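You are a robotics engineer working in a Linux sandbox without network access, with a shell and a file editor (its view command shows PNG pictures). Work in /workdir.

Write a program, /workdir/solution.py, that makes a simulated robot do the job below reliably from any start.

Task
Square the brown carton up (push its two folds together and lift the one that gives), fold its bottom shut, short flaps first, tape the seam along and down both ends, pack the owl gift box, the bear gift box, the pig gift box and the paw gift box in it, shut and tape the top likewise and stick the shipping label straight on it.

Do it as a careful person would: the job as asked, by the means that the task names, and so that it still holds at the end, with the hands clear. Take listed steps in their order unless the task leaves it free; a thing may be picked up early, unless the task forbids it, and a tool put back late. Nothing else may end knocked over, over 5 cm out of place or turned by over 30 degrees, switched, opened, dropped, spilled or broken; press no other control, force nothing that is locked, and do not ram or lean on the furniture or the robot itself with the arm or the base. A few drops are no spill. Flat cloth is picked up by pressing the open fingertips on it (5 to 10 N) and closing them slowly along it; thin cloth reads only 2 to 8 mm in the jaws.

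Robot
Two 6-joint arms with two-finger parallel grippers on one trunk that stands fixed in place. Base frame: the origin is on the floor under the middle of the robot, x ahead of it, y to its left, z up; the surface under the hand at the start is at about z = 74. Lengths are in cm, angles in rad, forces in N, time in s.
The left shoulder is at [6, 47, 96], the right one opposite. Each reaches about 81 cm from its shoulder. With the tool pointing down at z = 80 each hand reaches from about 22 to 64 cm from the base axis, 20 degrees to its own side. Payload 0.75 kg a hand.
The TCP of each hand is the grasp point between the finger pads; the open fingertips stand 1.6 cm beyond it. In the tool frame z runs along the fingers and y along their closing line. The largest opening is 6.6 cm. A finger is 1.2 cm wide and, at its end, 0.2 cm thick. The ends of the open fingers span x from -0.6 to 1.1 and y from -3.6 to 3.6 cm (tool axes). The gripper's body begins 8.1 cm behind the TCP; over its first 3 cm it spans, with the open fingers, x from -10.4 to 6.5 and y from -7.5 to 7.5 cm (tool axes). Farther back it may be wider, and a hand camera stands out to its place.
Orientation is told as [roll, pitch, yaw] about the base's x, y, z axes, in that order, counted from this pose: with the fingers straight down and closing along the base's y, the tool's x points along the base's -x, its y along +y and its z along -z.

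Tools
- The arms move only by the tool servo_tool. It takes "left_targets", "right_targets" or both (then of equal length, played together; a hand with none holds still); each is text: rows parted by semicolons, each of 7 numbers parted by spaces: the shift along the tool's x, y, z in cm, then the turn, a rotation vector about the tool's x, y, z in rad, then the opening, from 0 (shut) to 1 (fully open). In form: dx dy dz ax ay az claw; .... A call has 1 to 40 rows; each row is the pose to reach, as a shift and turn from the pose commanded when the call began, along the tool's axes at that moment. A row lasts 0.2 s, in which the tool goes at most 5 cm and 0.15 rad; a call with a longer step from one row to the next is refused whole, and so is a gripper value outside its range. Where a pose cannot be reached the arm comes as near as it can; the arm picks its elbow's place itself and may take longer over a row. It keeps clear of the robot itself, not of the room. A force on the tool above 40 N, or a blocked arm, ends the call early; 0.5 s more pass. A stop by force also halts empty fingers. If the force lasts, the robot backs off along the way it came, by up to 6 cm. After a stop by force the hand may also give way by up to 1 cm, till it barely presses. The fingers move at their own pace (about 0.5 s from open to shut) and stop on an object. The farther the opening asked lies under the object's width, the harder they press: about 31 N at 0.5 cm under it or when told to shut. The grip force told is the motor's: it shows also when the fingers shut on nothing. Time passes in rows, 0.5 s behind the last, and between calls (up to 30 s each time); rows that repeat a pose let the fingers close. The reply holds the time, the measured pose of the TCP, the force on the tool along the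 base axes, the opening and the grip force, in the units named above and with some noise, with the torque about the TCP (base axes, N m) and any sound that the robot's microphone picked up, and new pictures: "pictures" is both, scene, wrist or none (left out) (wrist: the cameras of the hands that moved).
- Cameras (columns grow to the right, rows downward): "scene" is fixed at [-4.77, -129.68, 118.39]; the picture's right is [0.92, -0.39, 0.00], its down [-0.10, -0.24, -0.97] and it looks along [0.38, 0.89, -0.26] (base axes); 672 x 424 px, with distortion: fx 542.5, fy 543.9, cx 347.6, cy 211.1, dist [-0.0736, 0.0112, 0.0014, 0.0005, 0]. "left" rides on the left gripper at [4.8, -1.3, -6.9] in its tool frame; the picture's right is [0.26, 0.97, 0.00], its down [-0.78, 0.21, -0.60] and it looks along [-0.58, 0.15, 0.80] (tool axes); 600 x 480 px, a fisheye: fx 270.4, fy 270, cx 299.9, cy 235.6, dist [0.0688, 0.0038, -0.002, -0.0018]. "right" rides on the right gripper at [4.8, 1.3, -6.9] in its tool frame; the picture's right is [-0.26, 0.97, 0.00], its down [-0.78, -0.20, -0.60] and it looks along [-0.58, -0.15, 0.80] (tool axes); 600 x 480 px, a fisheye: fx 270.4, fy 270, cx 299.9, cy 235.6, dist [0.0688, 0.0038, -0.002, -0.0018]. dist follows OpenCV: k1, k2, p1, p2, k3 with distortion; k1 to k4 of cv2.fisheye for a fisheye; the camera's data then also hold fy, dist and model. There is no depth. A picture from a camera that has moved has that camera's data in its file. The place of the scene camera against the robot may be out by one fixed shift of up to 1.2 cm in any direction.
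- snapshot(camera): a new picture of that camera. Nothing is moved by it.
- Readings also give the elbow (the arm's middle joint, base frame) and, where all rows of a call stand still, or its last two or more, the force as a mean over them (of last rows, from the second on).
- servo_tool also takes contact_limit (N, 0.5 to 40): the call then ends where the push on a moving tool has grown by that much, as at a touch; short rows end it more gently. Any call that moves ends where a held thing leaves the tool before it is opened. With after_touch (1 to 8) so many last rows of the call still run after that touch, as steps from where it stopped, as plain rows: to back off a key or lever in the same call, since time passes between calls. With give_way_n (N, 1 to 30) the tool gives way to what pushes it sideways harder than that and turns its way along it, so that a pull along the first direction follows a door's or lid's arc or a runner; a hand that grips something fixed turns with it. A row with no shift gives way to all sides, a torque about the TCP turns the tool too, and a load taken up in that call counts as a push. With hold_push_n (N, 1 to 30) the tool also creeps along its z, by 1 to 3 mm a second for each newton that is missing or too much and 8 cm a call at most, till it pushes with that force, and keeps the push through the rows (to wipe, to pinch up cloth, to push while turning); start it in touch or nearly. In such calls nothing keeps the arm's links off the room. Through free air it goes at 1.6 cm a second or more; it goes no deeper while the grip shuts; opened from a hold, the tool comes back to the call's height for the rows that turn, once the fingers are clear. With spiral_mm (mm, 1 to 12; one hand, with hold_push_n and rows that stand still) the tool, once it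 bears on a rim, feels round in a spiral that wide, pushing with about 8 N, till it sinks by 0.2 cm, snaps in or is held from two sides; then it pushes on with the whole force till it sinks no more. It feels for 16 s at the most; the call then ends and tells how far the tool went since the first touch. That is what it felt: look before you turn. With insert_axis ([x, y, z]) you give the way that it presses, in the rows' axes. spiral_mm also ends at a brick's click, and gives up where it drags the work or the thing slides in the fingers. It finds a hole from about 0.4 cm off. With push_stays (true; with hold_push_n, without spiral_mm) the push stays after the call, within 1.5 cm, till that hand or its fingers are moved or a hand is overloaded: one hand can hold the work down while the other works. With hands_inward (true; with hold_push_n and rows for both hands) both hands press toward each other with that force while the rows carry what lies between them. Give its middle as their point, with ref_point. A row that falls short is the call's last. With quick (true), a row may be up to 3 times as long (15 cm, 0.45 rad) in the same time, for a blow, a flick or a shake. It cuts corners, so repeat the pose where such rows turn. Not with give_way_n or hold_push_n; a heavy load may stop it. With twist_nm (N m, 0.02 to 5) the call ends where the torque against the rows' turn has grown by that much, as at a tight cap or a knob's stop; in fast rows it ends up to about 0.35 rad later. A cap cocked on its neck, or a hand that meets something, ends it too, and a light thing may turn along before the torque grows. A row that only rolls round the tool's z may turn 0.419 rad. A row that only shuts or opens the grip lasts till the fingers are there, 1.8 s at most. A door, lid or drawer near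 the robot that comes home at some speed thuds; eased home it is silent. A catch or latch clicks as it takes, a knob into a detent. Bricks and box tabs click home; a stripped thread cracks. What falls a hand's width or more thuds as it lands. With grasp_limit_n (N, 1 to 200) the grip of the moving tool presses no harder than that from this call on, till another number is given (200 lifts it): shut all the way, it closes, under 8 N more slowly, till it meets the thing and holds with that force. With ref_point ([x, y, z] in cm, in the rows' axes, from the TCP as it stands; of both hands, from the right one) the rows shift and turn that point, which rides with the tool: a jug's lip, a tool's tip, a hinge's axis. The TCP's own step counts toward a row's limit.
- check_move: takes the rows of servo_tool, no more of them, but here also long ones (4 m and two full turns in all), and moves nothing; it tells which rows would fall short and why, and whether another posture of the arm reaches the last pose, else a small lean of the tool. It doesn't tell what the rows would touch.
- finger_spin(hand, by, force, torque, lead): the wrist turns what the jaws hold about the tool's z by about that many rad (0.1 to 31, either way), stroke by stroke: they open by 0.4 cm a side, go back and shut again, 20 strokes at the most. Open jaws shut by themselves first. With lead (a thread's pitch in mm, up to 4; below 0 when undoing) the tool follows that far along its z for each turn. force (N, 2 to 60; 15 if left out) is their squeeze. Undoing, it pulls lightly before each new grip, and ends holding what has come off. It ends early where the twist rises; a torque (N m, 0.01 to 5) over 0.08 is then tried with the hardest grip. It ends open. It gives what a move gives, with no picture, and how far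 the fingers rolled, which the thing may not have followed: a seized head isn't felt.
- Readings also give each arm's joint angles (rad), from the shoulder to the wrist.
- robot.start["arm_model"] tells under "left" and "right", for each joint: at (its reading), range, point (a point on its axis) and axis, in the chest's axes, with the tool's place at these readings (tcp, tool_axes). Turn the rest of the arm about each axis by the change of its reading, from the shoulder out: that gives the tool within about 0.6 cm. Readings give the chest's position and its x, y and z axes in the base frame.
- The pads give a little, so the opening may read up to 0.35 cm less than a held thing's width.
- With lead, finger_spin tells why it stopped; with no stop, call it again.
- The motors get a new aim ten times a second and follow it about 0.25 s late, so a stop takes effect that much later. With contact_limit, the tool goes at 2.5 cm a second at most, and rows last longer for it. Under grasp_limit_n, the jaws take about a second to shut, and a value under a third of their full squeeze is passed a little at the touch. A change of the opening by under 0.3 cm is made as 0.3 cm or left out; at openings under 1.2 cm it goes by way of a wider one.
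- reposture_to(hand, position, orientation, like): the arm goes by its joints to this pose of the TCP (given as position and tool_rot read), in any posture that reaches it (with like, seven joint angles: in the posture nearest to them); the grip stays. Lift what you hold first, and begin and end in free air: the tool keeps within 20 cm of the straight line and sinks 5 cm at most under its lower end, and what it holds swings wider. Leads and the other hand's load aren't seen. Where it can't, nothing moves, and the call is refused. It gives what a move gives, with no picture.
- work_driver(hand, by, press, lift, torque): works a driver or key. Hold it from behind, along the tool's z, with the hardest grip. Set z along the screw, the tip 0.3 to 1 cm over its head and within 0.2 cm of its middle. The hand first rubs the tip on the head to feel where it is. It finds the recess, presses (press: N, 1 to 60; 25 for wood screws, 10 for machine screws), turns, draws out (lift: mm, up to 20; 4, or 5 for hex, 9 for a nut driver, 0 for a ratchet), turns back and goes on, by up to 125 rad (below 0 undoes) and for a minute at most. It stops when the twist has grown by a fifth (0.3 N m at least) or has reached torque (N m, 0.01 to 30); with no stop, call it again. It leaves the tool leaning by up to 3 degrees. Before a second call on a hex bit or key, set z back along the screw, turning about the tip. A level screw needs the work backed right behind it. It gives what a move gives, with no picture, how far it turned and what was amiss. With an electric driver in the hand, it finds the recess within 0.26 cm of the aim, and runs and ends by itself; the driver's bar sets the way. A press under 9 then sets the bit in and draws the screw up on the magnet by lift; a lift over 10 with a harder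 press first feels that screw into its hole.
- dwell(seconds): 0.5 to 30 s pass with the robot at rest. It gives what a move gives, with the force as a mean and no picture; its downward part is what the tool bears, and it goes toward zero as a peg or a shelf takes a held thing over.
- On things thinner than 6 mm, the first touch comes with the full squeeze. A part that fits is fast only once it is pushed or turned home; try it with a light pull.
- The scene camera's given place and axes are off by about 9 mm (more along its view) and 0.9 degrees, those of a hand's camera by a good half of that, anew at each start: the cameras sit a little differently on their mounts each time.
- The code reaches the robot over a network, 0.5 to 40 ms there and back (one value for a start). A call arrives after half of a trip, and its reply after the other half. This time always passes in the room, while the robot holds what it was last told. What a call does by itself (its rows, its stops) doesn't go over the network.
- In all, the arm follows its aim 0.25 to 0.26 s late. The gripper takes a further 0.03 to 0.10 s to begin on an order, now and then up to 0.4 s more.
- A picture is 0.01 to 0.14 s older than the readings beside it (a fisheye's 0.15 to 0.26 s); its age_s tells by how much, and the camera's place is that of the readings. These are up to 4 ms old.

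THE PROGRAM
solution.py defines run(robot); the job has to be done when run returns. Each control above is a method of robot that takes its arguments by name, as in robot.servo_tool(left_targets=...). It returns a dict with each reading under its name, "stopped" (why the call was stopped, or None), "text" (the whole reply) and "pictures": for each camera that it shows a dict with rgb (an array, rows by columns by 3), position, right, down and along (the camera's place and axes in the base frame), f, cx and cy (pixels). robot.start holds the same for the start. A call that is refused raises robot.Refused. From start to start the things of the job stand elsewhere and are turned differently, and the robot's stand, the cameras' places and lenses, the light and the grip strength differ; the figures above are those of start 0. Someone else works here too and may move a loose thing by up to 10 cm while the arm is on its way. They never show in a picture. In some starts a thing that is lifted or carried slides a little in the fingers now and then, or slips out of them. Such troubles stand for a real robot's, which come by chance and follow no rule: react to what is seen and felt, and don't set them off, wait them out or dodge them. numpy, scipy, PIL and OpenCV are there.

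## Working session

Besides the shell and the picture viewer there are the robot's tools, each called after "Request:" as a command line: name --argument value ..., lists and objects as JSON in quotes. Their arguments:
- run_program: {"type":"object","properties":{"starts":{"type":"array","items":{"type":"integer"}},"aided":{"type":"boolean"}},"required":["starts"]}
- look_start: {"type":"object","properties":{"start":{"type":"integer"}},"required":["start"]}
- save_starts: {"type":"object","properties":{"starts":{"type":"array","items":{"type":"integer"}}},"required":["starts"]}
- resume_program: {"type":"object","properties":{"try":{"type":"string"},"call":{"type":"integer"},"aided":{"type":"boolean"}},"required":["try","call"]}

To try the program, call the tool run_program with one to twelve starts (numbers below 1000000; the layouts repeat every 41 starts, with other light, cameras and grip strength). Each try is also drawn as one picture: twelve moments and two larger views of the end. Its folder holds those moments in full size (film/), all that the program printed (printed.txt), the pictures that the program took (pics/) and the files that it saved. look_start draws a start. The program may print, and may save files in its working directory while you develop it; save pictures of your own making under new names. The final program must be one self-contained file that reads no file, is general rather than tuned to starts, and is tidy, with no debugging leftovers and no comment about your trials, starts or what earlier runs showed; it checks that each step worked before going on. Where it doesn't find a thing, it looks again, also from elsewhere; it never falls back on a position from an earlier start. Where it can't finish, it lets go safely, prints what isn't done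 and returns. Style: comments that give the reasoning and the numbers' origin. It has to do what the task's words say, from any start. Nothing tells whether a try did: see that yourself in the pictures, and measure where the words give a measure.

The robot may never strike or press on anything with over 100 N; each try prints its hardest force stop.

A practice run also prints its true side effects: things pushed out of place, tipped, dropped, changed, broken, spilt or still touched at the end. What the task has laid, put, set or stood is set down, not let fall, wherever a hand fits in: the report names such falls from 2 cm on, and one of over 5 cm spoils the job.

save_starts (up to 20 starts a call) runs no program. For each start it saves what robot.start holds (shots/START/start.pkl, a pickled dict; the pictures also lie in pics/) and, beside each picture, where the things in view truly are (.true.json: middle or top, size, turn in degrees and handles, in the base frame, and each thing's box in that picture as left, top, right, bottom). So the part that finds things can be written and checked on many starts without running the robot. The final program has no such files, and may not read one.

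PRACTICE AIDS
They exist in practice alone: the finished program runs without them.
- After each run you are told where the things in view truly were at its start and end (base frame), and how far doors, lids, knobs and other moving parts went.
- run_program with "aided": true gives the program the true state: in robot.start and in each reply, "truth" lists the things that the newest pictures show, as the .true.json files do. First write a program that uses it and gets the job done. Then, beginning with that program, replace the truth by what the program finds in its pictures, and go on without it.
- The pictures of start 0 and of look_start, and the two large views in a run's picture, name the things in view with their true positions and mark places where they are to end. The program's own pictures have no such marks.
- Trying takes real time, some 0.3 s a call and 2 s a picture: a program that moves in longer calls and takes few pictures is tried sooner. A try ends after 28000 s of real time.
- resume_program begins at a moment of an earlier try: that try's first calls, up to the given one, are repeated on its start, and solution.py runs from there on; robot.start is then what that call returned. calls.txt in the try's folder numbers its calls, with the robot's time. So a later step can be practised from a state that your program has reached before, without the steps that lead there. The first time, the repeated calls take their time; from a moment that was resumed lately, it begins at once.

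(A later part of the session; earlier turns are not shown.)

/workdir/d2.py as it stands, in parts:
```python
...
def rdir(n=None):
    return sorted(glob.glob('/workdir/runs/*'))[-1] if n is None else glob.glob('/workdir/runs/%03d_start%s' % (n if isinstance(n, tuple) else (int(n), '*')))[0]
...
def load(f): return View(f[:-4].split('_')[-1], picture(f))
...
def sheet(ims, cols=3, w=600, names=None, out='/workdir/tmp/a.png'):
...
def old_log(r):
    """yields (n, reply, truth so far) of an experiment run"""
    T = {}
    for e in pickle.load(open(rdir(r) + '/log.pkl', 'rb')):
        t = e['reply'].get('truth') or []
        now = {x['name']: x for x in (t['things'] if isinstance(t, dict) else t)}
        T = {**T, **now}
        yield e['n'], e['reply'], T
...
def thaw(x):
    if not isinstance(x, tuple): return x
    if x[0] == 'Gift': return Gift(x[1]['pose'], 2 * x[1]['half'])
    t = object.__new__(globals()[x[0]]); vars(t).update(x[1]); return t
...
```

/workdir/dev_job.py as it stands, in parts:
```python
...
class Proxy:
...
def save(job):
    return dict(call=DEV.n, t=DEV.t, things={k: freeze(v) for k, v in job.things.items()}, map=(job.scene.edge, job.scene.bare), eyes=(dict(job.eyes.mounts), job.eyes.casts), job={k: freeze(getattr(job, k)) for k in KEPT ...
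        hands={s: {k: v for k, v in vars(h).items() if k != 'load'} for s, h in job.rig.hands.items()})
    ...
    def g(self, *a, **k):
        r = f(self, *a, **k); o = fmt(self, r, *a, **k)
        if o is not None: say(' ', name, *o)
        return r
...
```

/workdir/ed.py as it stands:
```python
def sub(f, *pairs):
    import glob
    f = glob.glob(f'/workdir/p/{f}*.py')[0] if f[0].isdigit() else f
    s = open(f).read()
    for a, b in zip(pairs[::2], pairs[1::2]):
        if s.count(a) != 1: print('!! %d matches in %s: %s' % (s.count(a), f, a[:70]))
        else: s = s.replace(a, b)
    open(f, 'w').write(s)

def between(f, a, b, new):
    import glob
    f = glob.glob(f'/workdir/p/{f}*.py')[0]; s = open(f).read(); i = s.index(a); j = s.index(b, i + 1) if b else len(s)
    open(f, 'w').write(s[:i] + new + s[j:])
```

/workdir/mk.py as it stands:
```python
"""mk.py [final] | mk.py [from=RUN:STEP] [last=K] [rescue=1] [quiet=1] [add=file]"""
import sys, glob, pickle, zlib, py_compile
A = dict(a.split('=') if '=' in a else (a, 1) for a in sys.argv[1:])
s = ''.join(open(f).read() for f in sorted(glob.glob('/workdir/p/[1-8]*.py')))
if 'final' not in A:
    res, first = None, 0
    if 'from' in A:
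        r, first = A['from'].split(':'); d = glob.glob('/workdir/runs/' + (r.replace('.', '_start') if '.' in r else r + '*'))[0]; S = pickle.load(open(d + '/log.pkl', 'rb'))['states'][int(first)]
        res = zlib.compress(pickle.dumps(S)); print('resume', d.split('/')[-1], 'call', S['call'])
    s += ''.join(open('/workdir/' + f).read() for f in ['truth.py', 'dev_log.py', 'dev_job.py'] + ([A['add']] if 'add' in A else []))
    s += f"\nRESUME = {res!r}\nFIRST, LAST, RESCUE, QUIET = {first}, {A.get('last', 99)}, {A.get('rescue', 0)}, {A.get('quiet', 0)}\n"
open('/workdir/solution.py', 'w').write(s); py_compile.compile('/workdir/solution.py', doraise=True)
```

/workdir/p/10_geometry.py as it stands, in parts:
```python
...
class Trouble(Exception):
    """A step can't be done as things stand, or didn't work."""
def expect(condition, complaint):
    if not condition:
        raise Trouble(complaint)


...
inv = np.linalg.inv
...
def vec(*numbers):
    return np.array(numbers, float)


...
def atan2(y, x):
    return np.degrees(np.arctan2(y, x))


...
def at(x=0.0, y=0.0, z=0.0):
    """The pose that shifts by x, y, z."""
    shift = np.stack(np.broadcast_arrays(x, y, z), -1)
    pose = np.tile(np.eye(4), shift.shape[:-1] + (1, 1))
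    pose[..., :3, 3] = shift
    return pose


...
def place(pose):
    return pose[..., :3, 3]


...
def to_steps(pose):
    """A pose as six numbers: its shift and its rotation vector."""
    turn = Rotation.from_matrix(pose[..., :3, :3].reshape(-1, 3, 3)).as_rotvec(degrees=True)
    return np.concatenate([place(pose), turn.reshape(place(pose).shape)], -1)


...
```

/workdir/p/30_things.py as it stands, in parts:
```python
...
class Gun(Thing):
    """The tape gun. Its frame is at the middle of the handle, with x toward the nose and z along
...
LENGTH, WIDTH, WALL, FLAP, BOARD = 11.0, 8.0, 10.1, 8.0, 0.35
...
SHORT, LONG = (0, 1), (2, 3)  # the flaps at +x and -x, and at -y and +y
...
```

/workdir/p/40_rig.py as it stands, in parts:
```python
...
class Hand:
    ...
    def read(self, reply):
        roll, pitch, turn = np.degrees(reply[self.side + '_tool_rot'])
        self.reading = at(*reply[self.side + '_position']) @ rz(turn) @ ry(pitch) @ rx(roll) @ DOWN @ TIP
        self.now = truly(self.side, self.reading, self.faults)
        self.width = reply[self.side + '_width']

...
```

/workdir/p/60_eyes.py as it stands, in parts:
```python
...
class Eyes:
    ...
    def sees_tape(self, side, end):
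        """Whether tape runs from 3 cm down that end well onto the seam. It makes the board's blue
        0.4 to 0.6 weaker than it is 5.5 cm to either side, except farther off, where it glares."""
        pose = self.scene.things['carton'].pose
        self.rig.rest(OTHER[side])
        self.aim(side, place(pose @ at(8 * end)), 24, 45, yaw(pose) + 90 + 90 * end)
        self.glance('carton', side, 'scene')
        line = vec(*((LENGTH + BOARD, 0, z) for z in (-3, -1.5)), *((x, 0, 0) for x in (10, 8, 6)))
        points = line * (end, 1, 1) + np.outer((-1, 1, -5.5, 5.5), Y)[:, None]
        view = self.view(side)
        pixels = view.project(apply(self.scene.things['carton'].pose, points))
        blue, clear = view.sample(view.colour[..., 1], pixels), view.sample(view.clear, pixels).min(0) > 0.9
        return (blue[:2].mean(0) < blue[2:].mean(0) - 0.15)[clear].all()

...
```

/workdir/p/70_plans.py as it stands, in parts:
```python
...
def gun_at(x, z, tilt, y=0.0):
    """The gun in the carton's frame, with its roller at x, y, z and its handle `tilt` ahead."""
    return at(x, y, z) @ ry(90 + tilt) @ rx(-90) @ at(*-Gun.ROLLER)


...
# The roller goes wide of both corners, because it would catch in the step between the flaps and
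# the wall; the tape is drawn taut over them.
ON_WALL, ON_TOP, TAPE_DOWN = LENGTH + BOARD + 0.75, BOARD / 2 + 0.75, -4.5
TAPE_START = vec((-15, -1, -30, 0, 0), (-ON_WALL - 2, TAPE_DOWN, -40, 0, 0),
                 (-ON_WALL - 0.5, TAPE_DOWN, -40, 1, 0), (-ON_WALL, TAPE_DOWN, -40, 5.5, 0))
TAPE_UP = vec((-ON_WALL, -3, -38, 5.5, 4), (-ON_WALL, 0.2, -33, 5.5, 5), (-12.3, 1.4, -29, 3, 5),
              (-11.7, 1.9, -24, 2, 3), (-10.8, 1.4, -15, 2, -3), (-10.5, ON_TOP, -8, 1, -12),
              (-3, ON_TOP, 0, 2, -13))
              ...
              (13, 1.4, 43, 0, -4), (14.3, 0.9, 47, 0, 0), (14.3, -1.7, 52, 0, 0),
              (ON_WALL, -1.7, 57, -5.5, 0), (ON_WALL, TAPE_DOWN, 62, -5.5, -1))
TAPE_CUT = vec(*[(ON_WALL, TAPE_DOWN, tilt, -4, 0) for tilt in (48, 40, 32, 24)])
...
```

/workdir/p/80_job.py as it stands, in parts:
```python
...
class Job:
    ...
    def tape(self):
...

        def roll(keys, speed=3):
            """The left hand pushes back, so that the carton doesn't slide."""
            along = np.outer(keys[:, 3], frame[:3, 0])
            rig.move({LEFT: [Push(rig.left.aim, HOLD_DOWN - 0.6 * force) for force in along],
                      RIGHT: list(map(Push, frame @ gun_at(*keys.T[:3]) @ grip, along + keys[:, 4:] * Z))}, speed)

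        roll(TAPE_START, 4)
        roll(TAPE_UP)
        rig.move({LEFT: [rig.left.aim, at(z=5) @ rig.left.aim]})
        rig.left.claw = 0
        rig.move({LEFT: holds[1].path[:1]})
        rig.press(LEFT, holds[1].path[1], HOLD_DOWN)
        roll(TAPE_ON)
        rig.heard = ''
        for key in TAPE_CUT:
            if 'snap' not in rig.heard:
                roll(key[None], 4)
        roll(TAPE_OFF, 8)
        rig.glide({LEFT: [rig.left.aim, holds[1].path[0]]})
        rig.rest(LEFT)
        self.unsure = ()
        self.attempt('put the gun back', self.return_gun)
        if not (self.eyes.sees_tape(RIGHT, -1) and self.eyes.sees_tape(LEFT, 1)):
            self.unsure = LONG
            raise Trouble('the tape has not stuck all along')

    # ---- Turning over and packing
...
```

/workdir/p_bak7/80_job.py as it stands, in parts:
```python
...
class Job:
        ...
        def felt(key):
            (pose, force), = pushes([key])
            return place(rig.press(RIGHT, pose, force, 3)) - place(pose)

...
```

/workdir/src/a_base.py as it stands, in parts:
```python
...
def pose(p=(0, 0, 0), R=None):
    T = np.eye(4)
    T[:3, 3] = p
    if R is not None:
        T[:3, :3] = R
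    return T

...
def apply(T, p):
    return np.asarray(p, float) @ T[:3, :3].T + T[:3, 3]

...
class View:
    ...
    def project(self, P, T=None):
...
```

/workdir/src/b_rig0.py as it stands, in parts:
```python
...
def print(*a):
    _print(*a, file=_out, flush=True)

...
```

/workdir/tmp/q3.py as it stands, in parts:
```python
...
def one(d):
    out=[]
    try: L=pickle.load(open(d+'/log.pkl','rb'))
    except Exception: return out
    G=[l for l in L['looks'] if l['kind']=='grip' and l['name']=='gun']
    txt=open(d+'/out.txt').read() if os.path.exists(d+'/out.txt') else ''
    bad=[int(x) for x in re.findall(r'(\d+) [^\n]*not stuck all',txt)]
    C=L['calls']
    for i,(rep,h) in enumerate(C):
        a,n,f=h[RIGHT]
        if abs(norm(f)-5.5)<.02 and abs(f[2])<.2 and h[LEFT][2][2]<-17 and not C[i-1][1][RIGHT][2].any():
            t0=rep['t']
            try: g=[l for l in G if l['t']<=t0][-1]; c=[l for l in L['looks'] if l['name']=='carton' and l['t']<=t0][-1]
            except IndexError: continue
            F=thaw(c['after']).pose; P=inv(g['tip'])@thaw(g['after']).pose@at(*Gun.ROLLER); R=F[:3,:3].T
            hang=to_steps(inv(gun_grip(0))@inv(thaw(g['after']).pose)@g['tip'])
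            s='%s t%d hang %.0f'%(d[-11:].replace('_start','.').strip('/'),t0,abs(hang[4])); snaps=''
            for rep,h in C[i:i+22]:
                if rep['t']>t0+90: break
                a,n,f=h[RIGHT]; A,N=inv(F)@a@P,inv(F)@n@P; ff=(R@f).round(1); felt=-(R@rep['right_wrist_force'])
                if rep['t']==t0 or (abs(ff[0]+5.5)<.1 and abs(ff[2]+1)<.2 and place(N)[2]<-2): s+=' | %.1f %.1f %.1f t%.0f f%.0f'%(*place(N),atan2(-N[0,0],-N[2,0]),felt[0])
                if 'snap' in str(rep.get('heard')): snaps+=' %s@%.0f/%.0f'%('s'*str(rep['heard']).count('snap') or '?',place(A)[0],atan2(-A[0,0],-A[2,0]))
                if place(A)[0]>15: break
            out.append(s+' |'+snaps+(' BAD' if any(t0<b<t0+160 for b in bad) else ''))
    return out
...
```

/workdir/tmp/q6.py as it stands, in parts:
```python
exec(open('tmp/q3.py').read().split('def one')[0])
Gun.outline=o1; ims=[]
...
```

```bash
cd /workdir && grep -h -B3 -A3 "not stuck" runs/102_start8/out.txt | cut -c1-150; grep -h -B2 "not stuck" runs/102_start19/out.txt | tail -3 | cut -c1-150; awk '{print}' runs/102_start8/calls.txt | grep -E " 13[23][0-9]\.[0-9]" | cut -c1-70 | tail -12; grep -E " 18[01][0-9]\.[0-9]" runs/102_start19/calls.txt | cut -c1-70 | tail -8; ls -d p_bak*; grep -h -A2 "^TAPE_ON" p_bak1[12]/70*; cat tmp/ends.py | head -30
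```

```text
 1312 #92 grip gun 0.90 [ 0.   0.1 -0.2 -0.8 -1.7 -0.4] roller err [-0.6  0.5 -0.5]
 1323 #93 BAD carton rs 1.00 err [-0.8 -0.3  0.1  0.3] [  0 -11 -12  -2  -3] true [ 37.2  -9.1  84.2 142.1] [  0 101 102  91  91]
 1323   sees_tape False ('right', -1)
 1323 TROUBLE the tape has not stuck all along < 
 1339 #94 BAD carton ls 0.93 err [-1.  -0.2  0.2  0.6] [  0 -11 -12  -3   1] true [ 37.2  -9.1  84.2 142.1] [  0 101 102  91  91]
 1339 == 16 tape the top
 1378 #97 BAD carton ls 0.88 err [-0.9 -0.4  0.1  0.5] [  0 -11 -13  -2  -1] true [ 37.2  -9.1  84.2 142.1] [  0 101 102  91  91]
 1793 #123 grip gun 0.94 [ 0.1  0.1  0.1 -0.6  0.5 -0.3] roller err [-0.7 -0.1 -0.1]
 1804   sees_tape False ('right', -1)
 1804 TROUBLE the tape has not stuck all along < 
615 1322.3 s servo_tool
616 1323.3 s dwell
617 1323.3 s snapshot
618 1323.4 s snapshot
619 1323.9 s snapshot
620 1325.9 s dwell
621 1329.4 s servo_tool
622 1334.8 s servo_tool
623 1338.1 s servo_tool
624 1339.1 s dwell
625 1339.1 s snapshot
626 1339.2 s snapshot
830 1804.4 s snapshot
831 1806.4 s dwell
832 1810.0 s servo_tool
833 1815.3 s servo_tool
834 1818.9 s servo_tool
835 1819.9 s dwell
836 1819.9 s snapshot
837 1819.9 s snapshot
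p_bak10
p_bak11
p_bak12
p_bak13
p_bak7
p_bak8
p_bak9
TAPE_ON = vec((5, ON_TOP, 15, 2, -13), (10, ON_TOP, 35, 2, -12), (12, ON_TOP, 40, 1, -9),
              (13, 1.4, 45, 0, -4), (14.3, 0.9, 62, 0, 0), (14.3, -1.7, 62, 0, 0),
              (ON_WALL, -1.7, 62, -5.5, 0), (ON_WALL, TAPE_DOWN, 62, -5.5, -1))
--
TAPE_ON = vec((5, ON_TOP, 15, 2, -13), (10, ON_TOP, 35, 2, -12), (12, ON_TOP, 40, 1, -9),
              (13, 1.4, 45, 0, -4), (14.3, 0.9, 62, 0, 0), (14.3, -1.7, 62, 0, 0),
              (ON_WALL, -1.7, 62, -5.5, 0), (ON_WALL, TAPE_DOWN, 62, -5.5, -1))
"""ends.py RUN starts: rectified end walls + top after each taping"""
exec(open('d2.py').read())
rows=[]
for s in sys.argv[2:]:
  r=(int(sys.argv[1]),int(s)); L=log_of(r); F=pickle.load(open(rdir(r)+'/crc.pkl','rb')); ims=[]
  for k in (7,16):
    if k not in L['states']: continue
    t1=L['states'].get(k+1,{'t':1e9})['t']
    lks=[l for l in L['looks'] if L['states'][k]['t']<l['t']<=t1+.1 and l['name']=='carton']
    i=max(i for i,l in enumerate(lks) if l['views'][0][0]=='right')
    for l,end in zip(lks[i:i+2],(-1,1)):
        cam,crc,pose=l['views'][0]; v=load(F[crc]); v.pose=pose; c=thaw(l['after']).pose
        u,y=np.meshgrid(np.arange(-8,11,.125),np.arange(-8,8,.125),indexing='ij')
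        P=np.dstack([end*(LENGTH+BOARD+np.minimum(u,0)),y,-np.maximum(u,0)])
        px=np.float32(v.project(apply(c,P.reshape(-1,3)))).reshape(*u.shape,2)
        im=cv2.remap(v.rgb,px[...,0],px[...,1],cv2.INTER_LINEAR)
        for z in range(0,11): im[64+8*z,:4+4*(z%5==0)]=255
        cv2.putText(im,s,(2,12),0,.4,(255,255,0),1); ims.append(im)
  ims+=[0*ims[0]]*(4-len(ims)); rows.append(np.hstack(ims))
rows+=[0*rows[0]]*(len(rows)%2)
Image.fromarray(np.vstack([np.hstack(rows[i:i+2]) for i in range(0,len(rows),2)])).save('tmp/a.png')
```

```bash
cd /workdir && printf 'def run(robot):\n    for c in ("right", "scene"):\n        robot.snapshot(camera=c)\n' > solution.py
```

```text
(no output)
```

Request:
resume_program --try "102_start8" --call 619

```text
start 8: the program ran to its end; ended at 1324 s after 2 calls; force stops 0; side effects: none; picture: runs/105_start8/film.png
truly, at the start (base frame, cm): brown carton middle [44.3, -10.8, 74.2], turned -95.0 degrees; owl gift box middle [41.6, 24.2, 76.1], turned 133.0 degrees; brown carton inside top [39.9, -10.4, 82.3], turned -95.0 degrees; bear gift box middle [30.2, 13.1, 75.6], turned 39.0 degrees; pig gift box middle [41.3, 10.2, 75.7], turned -43.0 degrees; paw gift box middle [26.9, 3.4, 75.4], turned 172.0 degrees; shipping label middle [54.5, 17.5, 81.5], turned -101.0 degrees; brown carton left bottom flap middle [35.9, -7.0, 74.8], turned to 0.0 degrees (shut 90.0, open 0.0); brown carton front bottom flap middle [35.2, -10.0, 74.2], turned to 0.0 degrees (shut 90.0, open 0.0); brown carton left wall middle [44.6, -7.8, 74.8], turned to 2.0 degrees (shut 90.0, open 0.0); brown carton back bottom flap middle [33.9, -25.9, 75.1], turned to 0.0 degrees (shut 90.0, open 0.0); brown carton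 back wall middle [43.0, -26.7, 75.1], turned to 178.0 degrees (shut 90.0, open 0.0); brown carton right bottom flap middle [34.0, -29.0, 74.5], turned to -0.0 degrees (shut 90.0, open 0.0); brown carton left top flap middle [53.3, -8.5, 74.8], turned to 0.0 degrees (shut 90.0, open 0.0); brown carton front top flap middle [53.4, -11.5, 74.2], turned to 0.0 degrees (shut 90.0, open 0.0); label feeder middle [57.0, 17.0, 77.7], turned -101.0 degrees
truly, at the end (base frame, cm): brown carton middle [32.2, -15.5, 79.2], turned 142.0 degrees; owl gift box middle [39.0, -6.2, 76.5], turned -128.0 degrees; brown carton inside top [37.2, -9.1, 74.8], turned 142.0 degrees; bear gift box middle [39.4, -6.9, 80.2], turned 53.0 degrees; pig gift box middle [34.4, -12.8, 76.1], turned 142.0 degrees; paw gift box middle [34.4, -12.9, 79.2], turned 51.0 degrees; shipping label middle [54.5, 17.5, 81.5], turned -101.0 degrees; brown carton left top flap middle [42.9, -13.5, 83.1], turned to 102.1 degrees (shut 90.0, open 0.0); brown carton left wall middle [46.1, -16.0, 79.2], turned to 90.1 degrees (shut 90.0, open 0.0); brown carton front top flap middle [34.7, -12.3, 84.2], turned to 90.9 degrees (shut 90.0, open 0.0); brown carton back top flap middle [39.8, -5.9, 84.2], turned to 91.0 degrees (shut 90.0, open 0.0); brown carton left bottom flap middle [42.8, -13.5, 74.8], turned to 93.3 degrees (shut 90.0, open 0.0); brown carton back wall middle [42.3, -2.7, 79.2], turned to 89.9 degrees (shut 90.0, open 0.0); brown carton front bottom flap middle [34.7, -12.3, 74.2], turned to 90.2 degrees (shut 90.0, open 0.0); carton leaflet middle [74.9, -32.0, 87.3], turned -93.0 degrees; brown carton back bottom flap middle [39.8, -5.9, 74.2], turned to 90.2 degrees (shut 90.0, open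 0.0)
truly, parts that move: brown carton left bottom flap turns from 90 (shut) to 0 (open) degrees: 0 at the start, 0 to 158.3 on the way, 93.3 at the end; brown carton front bottom flap turns from 90 (shut) to 0 (open) degrees: 0 at the start, -46.4 to 90.8 on the way, 90.2 at the end; brown carton left wall turns from 90 (shut) to 0 (open) degrees: 2 at the start, 2 to 135 on the way, 90.1 at the end; brown carton back bottom flap turns from 90 (shut) to 0 (open) degrees: 0 at the start, -34.1 to 90.8 on the way, 90.2 at the end; brown carton back wall turns from 90 (shut) to 0 (open) degrees: 178 at the start, 45 to 178 on the way, 89.9 at the end; brown carton right bottom flap turns from 90 (shut) to 0 (open) degrees: -0 at the start, -0 to 152.7 on the way, 89.9 at the end; brown carton left top flap turns from 90 (shut) to 0 (open) degrees: 0 at the start, -43.7 to 157.8 on the way, 102.1 at the end; brown carton front top flap turns from 90 (shut) to 0 (open) degrees: 0 at the start, -76.8 to 90.9 on the way, 90.9 at the end
```

```bash
cd /workdir && python3 mk.py final; d=$(ls -d runs/* | tail -1); ls $d/pics; cat > tmp/q1.py <<'E'
exec(open('d2.py').read())
d=rdir(); f=sorted(glob.glob(d+'/pics/*right.png'))[-1]; g=sorted(glob.glob(d+'/pics/*scene.png'))[-1]
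sheet([f,np.array(Image.open(g).convert('RGB'))[150:390,200:500]],2,600)
E
python3 tmp/q1.py
```

```text
674_right.json
674_right.png
675_right.json
675_right.png
676_scene.json
676_scene.png
```

View /workdir/tmp/a.png

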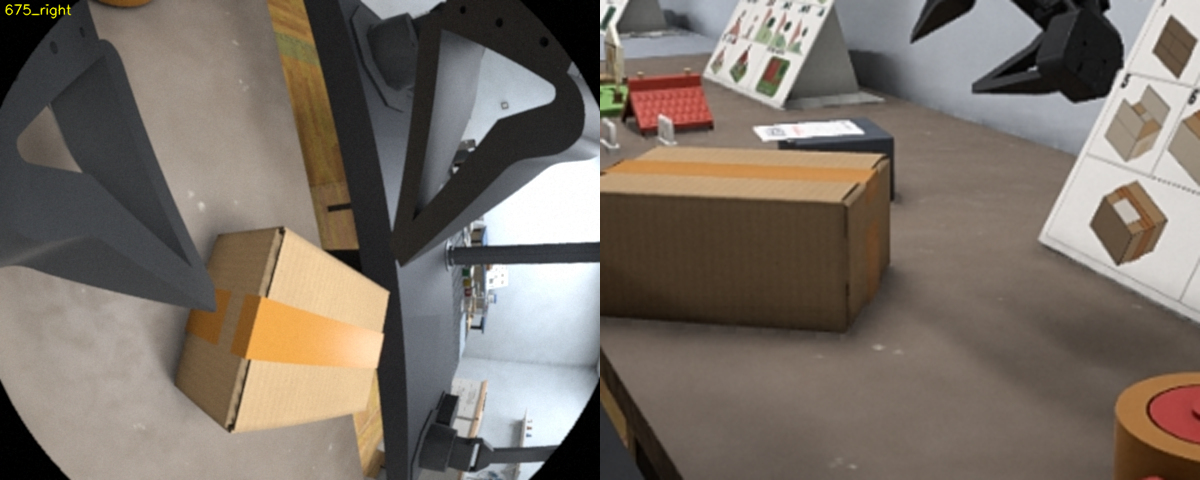

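```bash
cd /workdir && cat > tmp/q1.py <<'E'
exec(open('d2.py').read())
L=pickle.load(open(rdir((102,8))+'/log.pkl','rb')); l=L['looks'][93]
v=load(rdir()+'/pics/675_right.png'); v.pose=l['views'][0][2]; c=thaw(l['after']).pose
u,y=np.meshgrid(np.arange(-4,11,.04),np.arange(-6,6,.04),indexing='ij')
P=np.dstack([-(LENGTH+BOARD+np.minimum(u,0)),y,-np.maximum(u,0)])
px=np.float32(v.project(apply(c,P.reshape(-1,3)))).reshape(*u.shape,2)
im=cv2.remap(v.rgb,px[...,0],px[...,1],cv2.INTER_CUBIC)
for z in range(0,11): im[100+25*z,:10]=255; cv2.putText(im,str(z),(12,104+25*z),0,.4,(255,255,255),1)
Image.fromarray(im).save('tmp/a.png')
E
python3 tmp/q1.py
```

```text
(no output)
```

View /workdir/tmp/a.png

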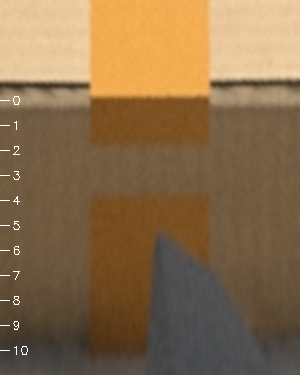

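```bash
cd /workdir && export OMP_NUM_THREADS=1 OPENBLAS_NUM_THREADS=1 && python3 - <<'E'
s=open('tmp/q3.py').read()
s=s.replace("snaps=''\n","snaps=''\n            ro=lambda G,C: place(inv(thaw(C).pose)@thaw(G).pose@at(*Gun.ROLLER))\n            if g['true'] and c['true']:\n                e=R@(place(thaw(g['true']).pose@at(*Gun.ROLLER))-place(thaw(g['after']).pose@at(*Gun.ROLLER))-place(thaw(c['true']).pose)+place(F)); s+=' true-est %s'%e.round(1)\n")
s=s.replace("' | %.1f %.1f %.1f t%.0f f%.0f'%(*place(N),atan2(-N[0,0],-N[2,0]),felt[0])","' | y %.1f f%.0f'%(place(N)[1],felt[0])").replace("' |'+snaps+","")
open('tmp/q4.py','w').write(s)
E
python3 tmp/q4.py 95
```

```text
095.44 t808 hang 57 true-est [-0.  -0.2  0.6] | y 0.9 f11 | y 0.7 f-5 BAD
095.46 t634 hang 46 true-est [ 0.3 -0.3  0.4] | y 0.7 f11 | y 0.4 f-6
095.46 t1262 hang 45 true-est [ 0.5 -0.1  0.4] | y 0.8 f12 | y 0.7 f-7
095.47 t665 hang 53 true-est [0.1 0.3 0.5] | y 0.7 f11 | y 0.7 f-5
095.47 t1331 hang 57 true-est [0.1 0.2 0.6] | y 0.7 f10 | y 0.5 f-6
095.52 t969 hang 58 true-est [-0.1 -0.2 -0.2] | y 0.7 f9 | y 0.7 f-6
095.52 t1769 hang 58 true-est [ 0.1 -0.1  0.3] | y 0.7 f11 | y 0.6 f-5
095.59 t640 hang 58 true-est [0.1 0.3 0.4] | y 0.8 f11
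095.77 t689 hang 48 true-est [-0.8  0.5 -0.1] | y 0.7 f9 | y 0.6 f-7
095.77 t1361 hang 49 true-est [-0.7  0.5  0.1] | y 0.6 f9 | y 0.7 f-9
095.80 t687 hang 57 true-est [-0.2  0.2  0.5] | y 0.7 f11 | y 0.6 f-11
095.80 t1336 hang 56 true-est [0.1 0.2 0.7] | y 0.8 f12 | y 0.7 f-7
096.44 t694 hang 58 true-est [-0.1  0.2  0.5] | y 0.7 f10 | y 0.5 f-4
096.44 t1319 hang 58 true-est [0.1 0.1 0.6] | y 0.6 f11 | y 0.6 f-3
096.54 t655 hang 54 true-est [ 0.1 -0.3  0.6] | y 0.6 f11 | y 0.5 f-5
096.54 t1344 hang 58 true-est [ 0.2 -0.   0.6] | y 1.2 f11 | y 1.2 f-1
096.59 t639 hang 58 true-est [0.  0.3 0.1] | y 0.6 f10 | y 0.6 f-2
096.59 t1296 hang 55 true-est [0.1 0.5 0.6] | y 0.4 f9 | y 0.7 f-3
096.64 t616 hang 56 true-est [-0.3 -0.1  0.1] | y 0.7 f11 | y 0.7 f-2
096.64 t1241 hang 57 true-est [-0.1 -0.2  0.4] | y 0.9 f11 | y 0.8 f-3
096.78 t761 hang 44 true-est [-0.1  0.   0.2] | y 0.6 f10 | y 0.8 f-4
096.78 t1453 hang 46 true-est [0.2 0.1 0.3] | y 0.7 f11 | y 0.4 f-4
096.93 t746 hang 43 true-est [-0.5 -0.5 -0.3] | y 0.6 f9 | y 0.8 f-3
096.93 t1458 hang 47 true-est [ 0.1 -0.2  0.4] | y 0.6 f10 | y 0.7 f-3
102.10 t716 hang 45 true-est [0.2 0.4 0.3] | y 0.8 f11 | y 0.9 f-3
102.10 t1367 hang 45 true-est [0.4 0.7 0.5] | y 0.7 f12 | y 0.7 f-3
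102.14 t790 hang 47 true-est [-0.6  0.6  0.5] | y 0.7 f10 | y 1.1 f-6
102.14 t1400 hang 46 true-est [-0.4  0.3  0.7] | y 0.7 f11 | y 0.6 f-6
102.15 t903 hang 59 true-est [ 0.4 -0.2  0.5] | y 0.7 f11 | y 0.9 f-4
102.15 t1541 hang 59 true-est [ 0.1 -0.1  0.2] | y 0.8 f12 | y 0.8 f-2
102.19 t796 hang 63 true-est [-0.2  0.2  0.1] | y 0.7 f9 | y 0.5 f-3 BAD
102.19 t1068 hang 58 true-est [-0.4  0.2  0.7] | y 0.6 f8 | y 0.8 f-2
102.19 t1727 hang 58 true-est [-0.   0.4  0.5] | y 0.9 f11 | y 0.9 f-2 BAD
102.19 t1903 hang 57 true-est [0.  0.3 0.7] | y 0.8 f11 | y 0.8 f-4
102.20 t647 hang 44 true-est [-0.3  0.1  0.4] | y 0.7 f10 | y 0.9 f-2
102.20 t1258 hang 45 true-est [0.2 0.3 0.8] | y 0.9 f11 | y 0.9 f-4
102.21 t603 hang 44 true-est [0.1 0.4 0.5] | y 0.7 f10 | y 1.0 f-2
102.21 t1226 hang 44 true-est [0.2 0.5 0.5] | y 0.7 f11 | y 0.8 f-3
102.8 t628 hang 58 true-est [0.3 0.3 0.5] | y 0.7 f12 | y 0.9 f-1
102.8 t1247 hang 58 true-est [0.5 0.5 0.7] | y 0.9 f9 | y 1.0 f-1 BAD
102.8 t1406 hang 58 true-est [-0.1  0.4  0.1] | y 0.8 f12 | y 0.8 f-2
```

```bash
cd /workdir && export OMP_NUM_THREADS=1 OPENBLAS_NUM_THREADS=1 && grep -n "gun_at(" p/*.py | cut -c1-140; cat > tmp/q5.py <<'E'
exec(open('d2.py').read())
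for d in sorted(glob.glob('runs/*')):
    if int(d[5:8]) not in (95,96,102): continue
    L=pickle.load(open(d+'/log.pkl','rb')); s=''
    for k in (7,16):
        if k not in L['states']: continue
        t1=L['states'].get(k+1,{'t':1e9})['t']
        l=[l for l in L['looks'] if L['states'][k]['t']<l['t']<=t1+.1 and l['name']=='carton' and l['true']]
        if len(l)>2: s+=' %s'%to_steps(inv(thaw(l[1]['true']).pose)@thaw(l[2]['true']).pose)[[0,1,5]].round(1)
    print(d[5:].replace('_start','.'),s,end='; ')
E
python3 tmp/q5.py
```

```text
p/70_plans.py:280:def gun_at(x, z, tilt, y=0.0):
p/70_plans.py:357:    path = carton.pose @ gun_at(*np.vstack(halves).T[:3]) @ grip
p/80_job.py:379:        rig.travel(RIGHT, frame @ gun_at(*TAPE_START[0, :3]) @ self.see_load(RIGHT, 'scene'))
p/80_job.py:386:                      RIGHT: list(map(Push, frame @ gun_at(*keys.T[:3]) @ grip, along + keys[:, 4:] * Z))}, speed)
095.44  [ 1.3 -0.3 -1.3]; 095.46  [-0.   0.2 -0.2] [-0.  -0.   0.1]; 095.47  [-0.2 -0.1 -0.2] [ 0.  -0.  -0.2]; 095.52  [-0.1 -0.1 -0.2] [-0.  -0.1  0.4]; 095.58 ; 095.59 ; 095.77  [-0.1 -0.2 -0.2] [-0.  -0.1  0.4]; 095.80  [-0.1  0.1  0. ] [ 0.  -0.  -0.2]; 096.44  [-0.   0.2  0.3] [0.  0.  0.2]; 096.50  [-0.5  0.5  0.5]; 096.54  [ 0.   0.3 -0. ] [0. 0. 0.]; 096.58  [-0.4  0.4 -0. ]; 096.59  [-0.5  0.   0.2] [ 0. -0. -0.]; 096.64  [ 0.  -0.  -0.2] [ 0.  -0.   0.2]; 096.78  [0.  0.4 0.5] [0.1 0.  0.2]; 096.93  [-0.  -0.1  0.2] [ 0.1 -0.1 -0. ]; 102.10  [0.  0.  0.4] [0. 0. 0.]; 102.14  [-0.   0.4  0. ] [ 0.  -0.   0.2]; 102.15  [-0.1 -0.1 -0. ] [-0. -0. -0.]; 102.16 ; 102.19  [-0.4  0.1  0.4] [ 0.1 -0.  -0.4]; 102.20  [-0.  -0.  -0.2] [0. 0. 0.]; 102.21  [0.  0.2 0.5] [ 0.1  0.  -0.2]; 102.8  [ 0.  -0.2  0.2] [ 0.  -0.  -0.2]; 
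```

```bash
cd /workdir && export OMP_NUM_THREADS=1 OPENBLAS_NUM_THREADS=1 && cat > tmp/e.py <<'E'
from ed import *
sub('70', '''def gun_at(x, z, tilt, y=0.0):
    """The gun in the carton's frame, with its roller at x, y, z and its handle `tilt` ahead."""
    return at(x, y, z) @''', '''def gun_at(x, z, tilt):
    """The gun in the carton's frame, with its roller at x and z and its handle `tilt` ahead. It is
    aimed beside the seam by what the wrist gives under its weight."""
    return at(x, -0.5, z) @''',
'''# the wall; the tape is drawn taut over them.
ON_WALL, ON_TOP, TAPE_DOWN = LENGTH + BOARD + 0.75, BOARD / 2 + 0.75, -4.5''',
'''# the wall; the tape is drawn taut over them. It stops short of the middle of the walls, where the
# other seam's tape ends. On the far wall the gun gives more, which takes 2 N off the push.
ON_WALL, ON_TOP, TAPE_DOWN = LENGTH + BOARD + 0.75, BOARD / 2 + 0.75, -3.9''',
'''(ON_WALL, -1.7, 57, -5.5, 0), (ON_WALL, TAPE_DOWN, 62, -5.5, -1))''', '''(ON_WALL, -1.7, 57, -7.5, 0), (ON_WALL, TAPE_DOWN, 62, -7.5, -1))''',
'''TAPE_UP = vec((-ON_WALL, -3, -38, 5.5, 4),''', '''TAPE_UP = vec((-ON_WALL, -2.8, -38, 5.5, 4),''')
sub('80', '''        roll(TAPE_UP)
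''', '''        roll(TAPE_UP[:2], 1)  # slowly, until the tape has taken hold
        roll(TAPE_UP[2:])
''', '''        if not (self.eyes.sees_tape(RIGHT, -1) and self.eyes.sees_tape(LEFT, 1)):
            self.unsure = LONG
            raise Trouble('the tape has not stuck all along')
''', '''        stuck = (self.eyes.sees_tape(RIGHT, -1) + self.eyes.sees_tape(LEFT, 1)) / 2
        self.unsure = () if stuck > 0.6 else LONG
        expect(stuck == 1, 'the tape has not stuck all along')
''')
sub('60', '''        """Whether tape runs from 3 cm down that end well onto the seam. It makes the board's blue
        0.4 to 0.6 weaker than it is 5.5 cm to either side, except farther off, where it glares."""''',
'''        """The taped share of the way from 3 cm down that end well onto the seam. Tape makes the blue
        0.4 to 0.6 weaker than it is 5.5 cm to either side, except farther off, where it glares."""''',
'''        return (blue[:2].mean(0) < blue[2:].mean(0) - 0.15)[clear].all()''',
'''        return np.mean((blue[:2].mean(0) < blue[2:].mean(0) - 0.15) | ~clear)''')
E
PYTHONPATH=. python3 tmp/e.py; cat dev_log.py dev_job.py | cut -c1-200; cat t.sh; for s in 10 15; do grep -B3 -A3 "TROUBLE.*force\|TROUBLE.* N" runs/102_start$s/out.txt | cut -c1-200; done
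```

```text
# ======== DEV: logging ========
import pickle, time as _time, traceback, zlib
np.set_printoptions(suppress=True, linewidth=200, precision=2)
DEV = SimpleNamespace(T={}, t=0.0, shots=[], calls=[], looks=[], out=[], t0=_time.time(), states={})
def say(*a):
    DEV.out.append('%5.0f ' % DEV.t + ' '.join(str(x.round(1)) if isinstance(x, np.ndarray) else '%.2f' % x if isinstance(x, float) else str(x) for x in a))
def note(reply):
    DEV.t = reply.get('t', DEV.t)
    t = reply.get('truth') or []
    DEV.T = {**DEV.T, **{x['name']: dict(x, t=DEV.t) for x in (t['things'] if isinstance(t, dict) else t)}}
    slim = {k: v for k, v in reply.items() if k not in ('pictures', 'truth', 'text', 'arm_model')}
    slim = DEV.last = {**getattr(DEV, 'last', {}), 'heard': '', **slim}
    for c, p in (reply.get('pictures') or {}).items():
        DEV.shots.append(dict(camera=c, crc=zlib.crc32(np.ascontiguousarray(p['rgb']).tobytes()), reply=slim, T=DEV.T))
    return slim
_take = Rig.take
def take(self, reply):
    _take(self, reply)
    DEV.calls.append((note(reply), {s: (h.aim, h.now, h.force) for s, h in self.hands.items()}))
    if reply.get('stopped') and 'as much as was asked' not in reply['stopped']: say('STOP', reply['stopped'][:150])
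    if reply.get('heard') and (not QUIET or set(reply['heard'].split(', ')) != {'rip'}): say('heard', reply['heard'])
    return reply
Rig.take = take
def dev_run(robot, main):
    note(robot.start)
    try: main(robot)
    except Trouble: pass
    except BaseException as e: say(repr(e), '<', ' '.join(f'{f.name}:{f.lineno}' for f in traceback.extract_tb(e.__traceback__)[3:]))
    say('real %.0f s, %d calls, %d pictures' % (_time.time() - DEV.t0, len(DEV.calls), len(DEV.shots)))
    open('out.txt', 'w').write('\n'.join(DEV.out) + '\n')
    pickle.dump({k: getattr(DEV, k) for k in ('shots', 'calls', 'looks', 'states')}, open('log.pkl', 'wb'))


# ======== DEV: truth comparison, resume ========
DEV.n = 0
class Proxy:
    def __init__(s, robot): s.robot, s.start, s.Refused = robot, robot.start, robot.Refused
    def __getattr__(s, k):
        def call(**kw):
            r = getattr(s.robot, k)(**kw); DEV.n += 1
            if k == 'snapshot': note(r)
            return r
        return call
def truth_of(name, guess, age=1.0):
    T = {k: v for k, v in DEV.T.items() if v['t'] > DEV.t - age}
    try: return true_thing(T, 'flat' if isinstance(guess, Flat) else name, guess)
    except Exception as e: say('truth?', repr(e))
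def off(th, tr):
    if tr is None: return '(no truth) at', np.r_[place(th.pose), yaw(th.pose)]
    per = 90 if isinstance(th, Gift) and th.half[0] == th.half[1] else th.PERIOD
    r = ['err', np.r_[place(th.pose) - place(tr.pose), wrap(yaw(th.pose) - yaw(tr.pose), per)]]
    if isinstance(th, Carton): r += [np.r_[th.skew - tr.skew, th.flaps - tr.flaps].round().astype(int), 'true', np.r_[place(tr.pose), yaw(tr.pose)], np.r_[tr.skew, tr.flaps].round().astype(int)]
    return r
_view, _tried, _glance, _grip_on, _survey, _approach, _grip, _press = Eyes.view, Eyes.tried, Eyes.glance, Eyes.grip_on, Eyes.survey, Job.reach, Rig.grip, Rig.press
def view(self, camera):
    v = _view(self, camera); v.arms = np.vstack([h.bulk() for h in self.rig.hands.values()]); v.crc = zlib.crc32(np.ascontiguousarray(v.rgb).tobytes()); DEV.views = getattr(DEV, 'views', [])[-5:] + [v
def tried(self, *a, **k):
    g = _tried(self, *a, **k); DEV.merits = getattr(DEV, 'merits', []) + [g.merit]; DEV.tried = (getattr(DEV, 'tried', []) + [g.thing])[-len(DEV.merits):]; return g
def record(self, kind, name, cameras, before, after, **more):
    tr = truth_of(name, after)
    DEV.looks.append(dict(kind=kind, name=name, t=DEV.t, before=freeze(before), after=freeze(after), true=freeze(tr), views=[(v.camera, v.crc, v.pose) for v in DEV.views[-len(cameras):]],
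        arms=np.vstack([h.bulk() for h in self.rig.hands.values()]), others=[tuple(b) for b in self.scene.blocks(name)], casts=self.casts, **more))
    return tr
def glance(self, name, *cameras, **k):
    before, DEV.merits = self.scene.things[name], []
    ok = _glance(self, name, *cameras, **k); th = self.scene.things[name]
    tr = record(self, 'glance', name, cameras, before, th, or_else=[freeze(x) for x in k.get('or_else', ())])
    bad = tr is not None and (not ok or apart(th.pose, tr.pose)[0] > .7 or isinstance(th, Carton) and np.abs(np.r_[th.flaps - tr.flaps, 3 * (th.skew - tr.skew)]).max() > 11)
    if bad or not ok or not QUIET or isinstance(th, Carton) and (not near(before.pose, th.pose, 1.5, 4) or np.abs(before.flaps - th.flaps).max() > 8):
        say('#%d' % (len(DEV.looks) - 1), 'BAD' if bad else 'see' if ok else 'MISS', name, ''.join(c[0] for c in cameras), max([m for m, t in zip(DEV.merits, DEV.tried) if t is th] or DEV.merits[:1]),
    if bad and RESCUE: self.scene.things[name] = tr; return True
    return ok
def grip_on(self, side, name, thing, *cameras, **k):
    grip = self.rig.hands[side].load.grip; DEV.merits = []; g = _grip_on(self, side, name, thing, *cameras, **k); tip = self.rig.hands[side].now; th = thing.but(pose=tip @ inv(g))
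    tr = record(self, 'grip', name, cameras, thing.but(pose=tip @ inv(grip)), th, tip=tip)
    if name == 'gun' or not QUIET or not near(g, grip, .5, 4) or max(DEV.merits) < .7:
        say('#%d grip' % (len(DEV.looks) - 1), name, max(DEV.merits), to_steps(inv(g) @ grip), *(('roller err', place(th.pose @ at(*Gun.ROLLER)) - place(tr.pose @ at(*Gun.ROLLER))) if tr and name == '
    return g
def survey(self):
    _survey(self)
    say('faults', *[h.faults for h in self.rig.hands.values()]); say(*[x for k, th in self.scene.things.items() for x in (k, off(th, truth_of(k, th, 999))[1])])
_calibrate = Eyes.calibrate
def calibrate(self):
    DEV.states['cal'] = dict(things={k: freeze(v) for k, v in self.scene.things.items()}, views=[(v.camera, v.crc, v.reading, v.arms) for v in self.views], T=DEV.T, casts=self.casts); _calibrate(self)
Eyes.calibrate = calibrate
def approach(self, *a, **k):
    plans = _approach(self, *a, **k)
    for p in plans:
        if p.room < (.5 if QUIET else 1): say('  ', tell(p))
    return plans
def grip(self, side, claw, *a):
    w = _grip(self, side, claw, *a)
    if claw == 0 and not QUIET: say('  width', w, 'miss', self.hands[side].miss)
    return w
def press(self, side, pose, *a):
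    f = _press(self, side, pose, *a)
    if not QUIET or apart(f, pose)[0] > .6: say('  press', side, place(f) - place(pose))
    return f
Eyes.view, Eyes.tried, Eyes.glance, Eyes.grip_on, Eyes.survey, Job.reach, Rig.grip, Rig.press = view, tried, glance, grip_on, survey, approach, grip, press
def freeze(x): return (type(x).__name__, {k: v for k, v in vars(x).items() if k != 'parts'}) if isinstance(x, Thing) else x
def thaw(x):
    if not isinstance(x, tuple): return x
    if x[0] == 'Gift': return Gift(x[1]['pose'], 2 * x[1]['half'])
    t = object.__new__(globals()[x[0]]); vars(t).update(x[1]); return t
KEPT = ('folding', 'taping', 'packing', 'packer', 'needed')
def save(job):
    return dict(call=DEV.n, t=DEV.t, things={k: freeze(v) for k, v in job.things.items()}, map=(job.scene.edge, job.scene.bare), eyes=(dict(job.eyes.mounts), job.eyes.casts), job={k: freeze(getattr(jo
        hands={s: {k: v for k, v in vars(h).items() if k != 'load'} for s, h in job.rig.hands.items()})
def restore(job, S):
    DEV.n = S['call']; job.things.update({k: thaw(v) for k, v in S['things'].items()}); job.scene.edge, job.scene.bare = S['map']; job.eyes.mounts, job.eyes.casts = S['eyes']
    for k, v in S['job'].items(): setattr(job, k, thaw(v))
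    for s, h in job.rig.hands.items(): vars(h).update(S['hands'][s])
_einit = Eyes.__init__
def einit(self, rig):
    if RESUME: self.rig, self.scene, self.views = rig, rig.scene, []
    else: _einit(self, rig)
Eyes.__init__ = einit
_steps = Job.steps
def steps(job):
    if RESUME: restore(job, pickle.loads(zlib.decompress(RESUME)))
    def wrapped(k, title, step):
        def go():
            DEV.states.setdefault(k, save(job)); say('==', k, title)
            try: step()
            except job.troubles as e: say('TROUBLE', e, '<', ' '.join(f'{f.name}:{f.lineno}' for f in traceback.extract_tb(e.__traceback__)[1:-1])); raise
        return title, go
    return [wrapped(k, *s) for k, s in enumerate(_steps(job)) if FIRST <= k <= LAST]
Job.steps = steps
_run = run
def run(robot): dev_run(Proxy(robot), _run)
def watch(cls, name, fmt=lambda self, r, *a, **k: [r]):
    f = getattr(cls, name)
    def g(self, *a, **k):
        r = f(self, *a, **k); o = fmt(self, r, *a, **k)
        if o is not None: say(' ', name, *o)
        return r
    setattr(cls, name, g)
watch(Job, 'touch_table', lambda self, r, *a: [r] if abs(r) > .4 else None)
def peek(rig, tag='peek'):
    rig.robot.snapshot(camera='scene'); th = rig.scene.things.get('carton'); tr = truth_of('carton', th if isinstance(th, Carton) else lying(th))
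    if tr: say('  ', tag, np.r_[place(tr.pose), yaw(tr.pose)], np.r_[tr.skew, tr.flaps].round().astype(int))
    return tr
watch(Rig, 'wait', lambda self, r, s: peek(self, 'held') and None if s > 5 and not QUIET else None)
watch(Eyes, 'sees_tape', lambda self, r, *a: None if r else [r, a])
_let_go = Job.let_go
def let_go(self):
    try: _let_go(self)
    except Exception as e: say('LET GO', repr(e), '<', ' '.join(f'{f.name}:{f.lineno}' for f in traceback.extract_tb(e.__traceback__)[1:-1])); raise
Job.let_go = let_go
#!/bin/bash
# t.sh RUN: troubles of each try
cd /workdir; for d in runs/$1_*; do echo "--- $d $(grep '== ' $d/out.txt | tail -1)"; grep "TROUBLE\|LET GO\|Error" $d/out.txt | sed 's/; the commanded pose is now the measured one//; s/(the readings are from after the stop)//; s/:[0-9]*//g; s/TROUBLE //' | cut -c1-${2:-140} | head -${3:-7}; done
  232 #10 BAD bear l 1.13 err [-0.7 -0.1 -0.   0.2]
  251 == 3 square the carton up
  321 STOP stopped in row 13 (left hand): the force on the tool passed its limit at 40 N (the readings are from after the stop); the commanded pose is now the me
  321 TROUBLE stopped in row 13 (left hand): the force on the tool passed its limit at 40 N (the readings are from after the stop); the commanded pose is now the measured one < square_up:2263 raise_wa
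  330 == 3 square the carton up
  336 #16 see carton rs 0.94 err [-0.5 -0.   0.3 -0. ] [0 4 0 3 3] true [ 30.4 -20.   75.2 -97.5] [-84   0   2   0   0]
  352 #17 BAD carton lrs 0.77 err [0.  1.1 0.  2.9]
  487 #23 see carton ls 1.02 err [-0.4  0.2  0.  -0.7] [ 1  1 -1 -1 -1] true [ 36.7 -10.8  92.1 133.7] [  6   0   0 -23 -19]
  504    bend/l 0.4 finger-0x16x18@11 lean=8 tilt=0 roll=-180 y=2
  510 STOP stopped in row 26 (left hand): the force on the tool passed its limit at 40 N (the readings are from after the stop); the commanded pose is now the me
  510 TROUBLE stopped in row 26 (left hand): the force on the tool passed its limit at 40 N (the readings are from after the stop); the commanded pose is now the measured one < fold_short:2335 bend:23
  525 #25 BAD carton ls 0.93 err [-0.5  0.3  0.  -0.1] [  0 -26  -2  -5  -4] true [ 36.8  -7.2  92.1 129.6] [-12  38   9 -23 -19]
  525 == 5 fold the short bottom flaps
  543 #26 BAD carton ls 0.98 err [-0.5  0.3 -0.  -0.5] [  0   1  -3  -2 -12] true [ 36.8  -7.2  92.1 129.6] [-12  38   9 -23 -19]
```

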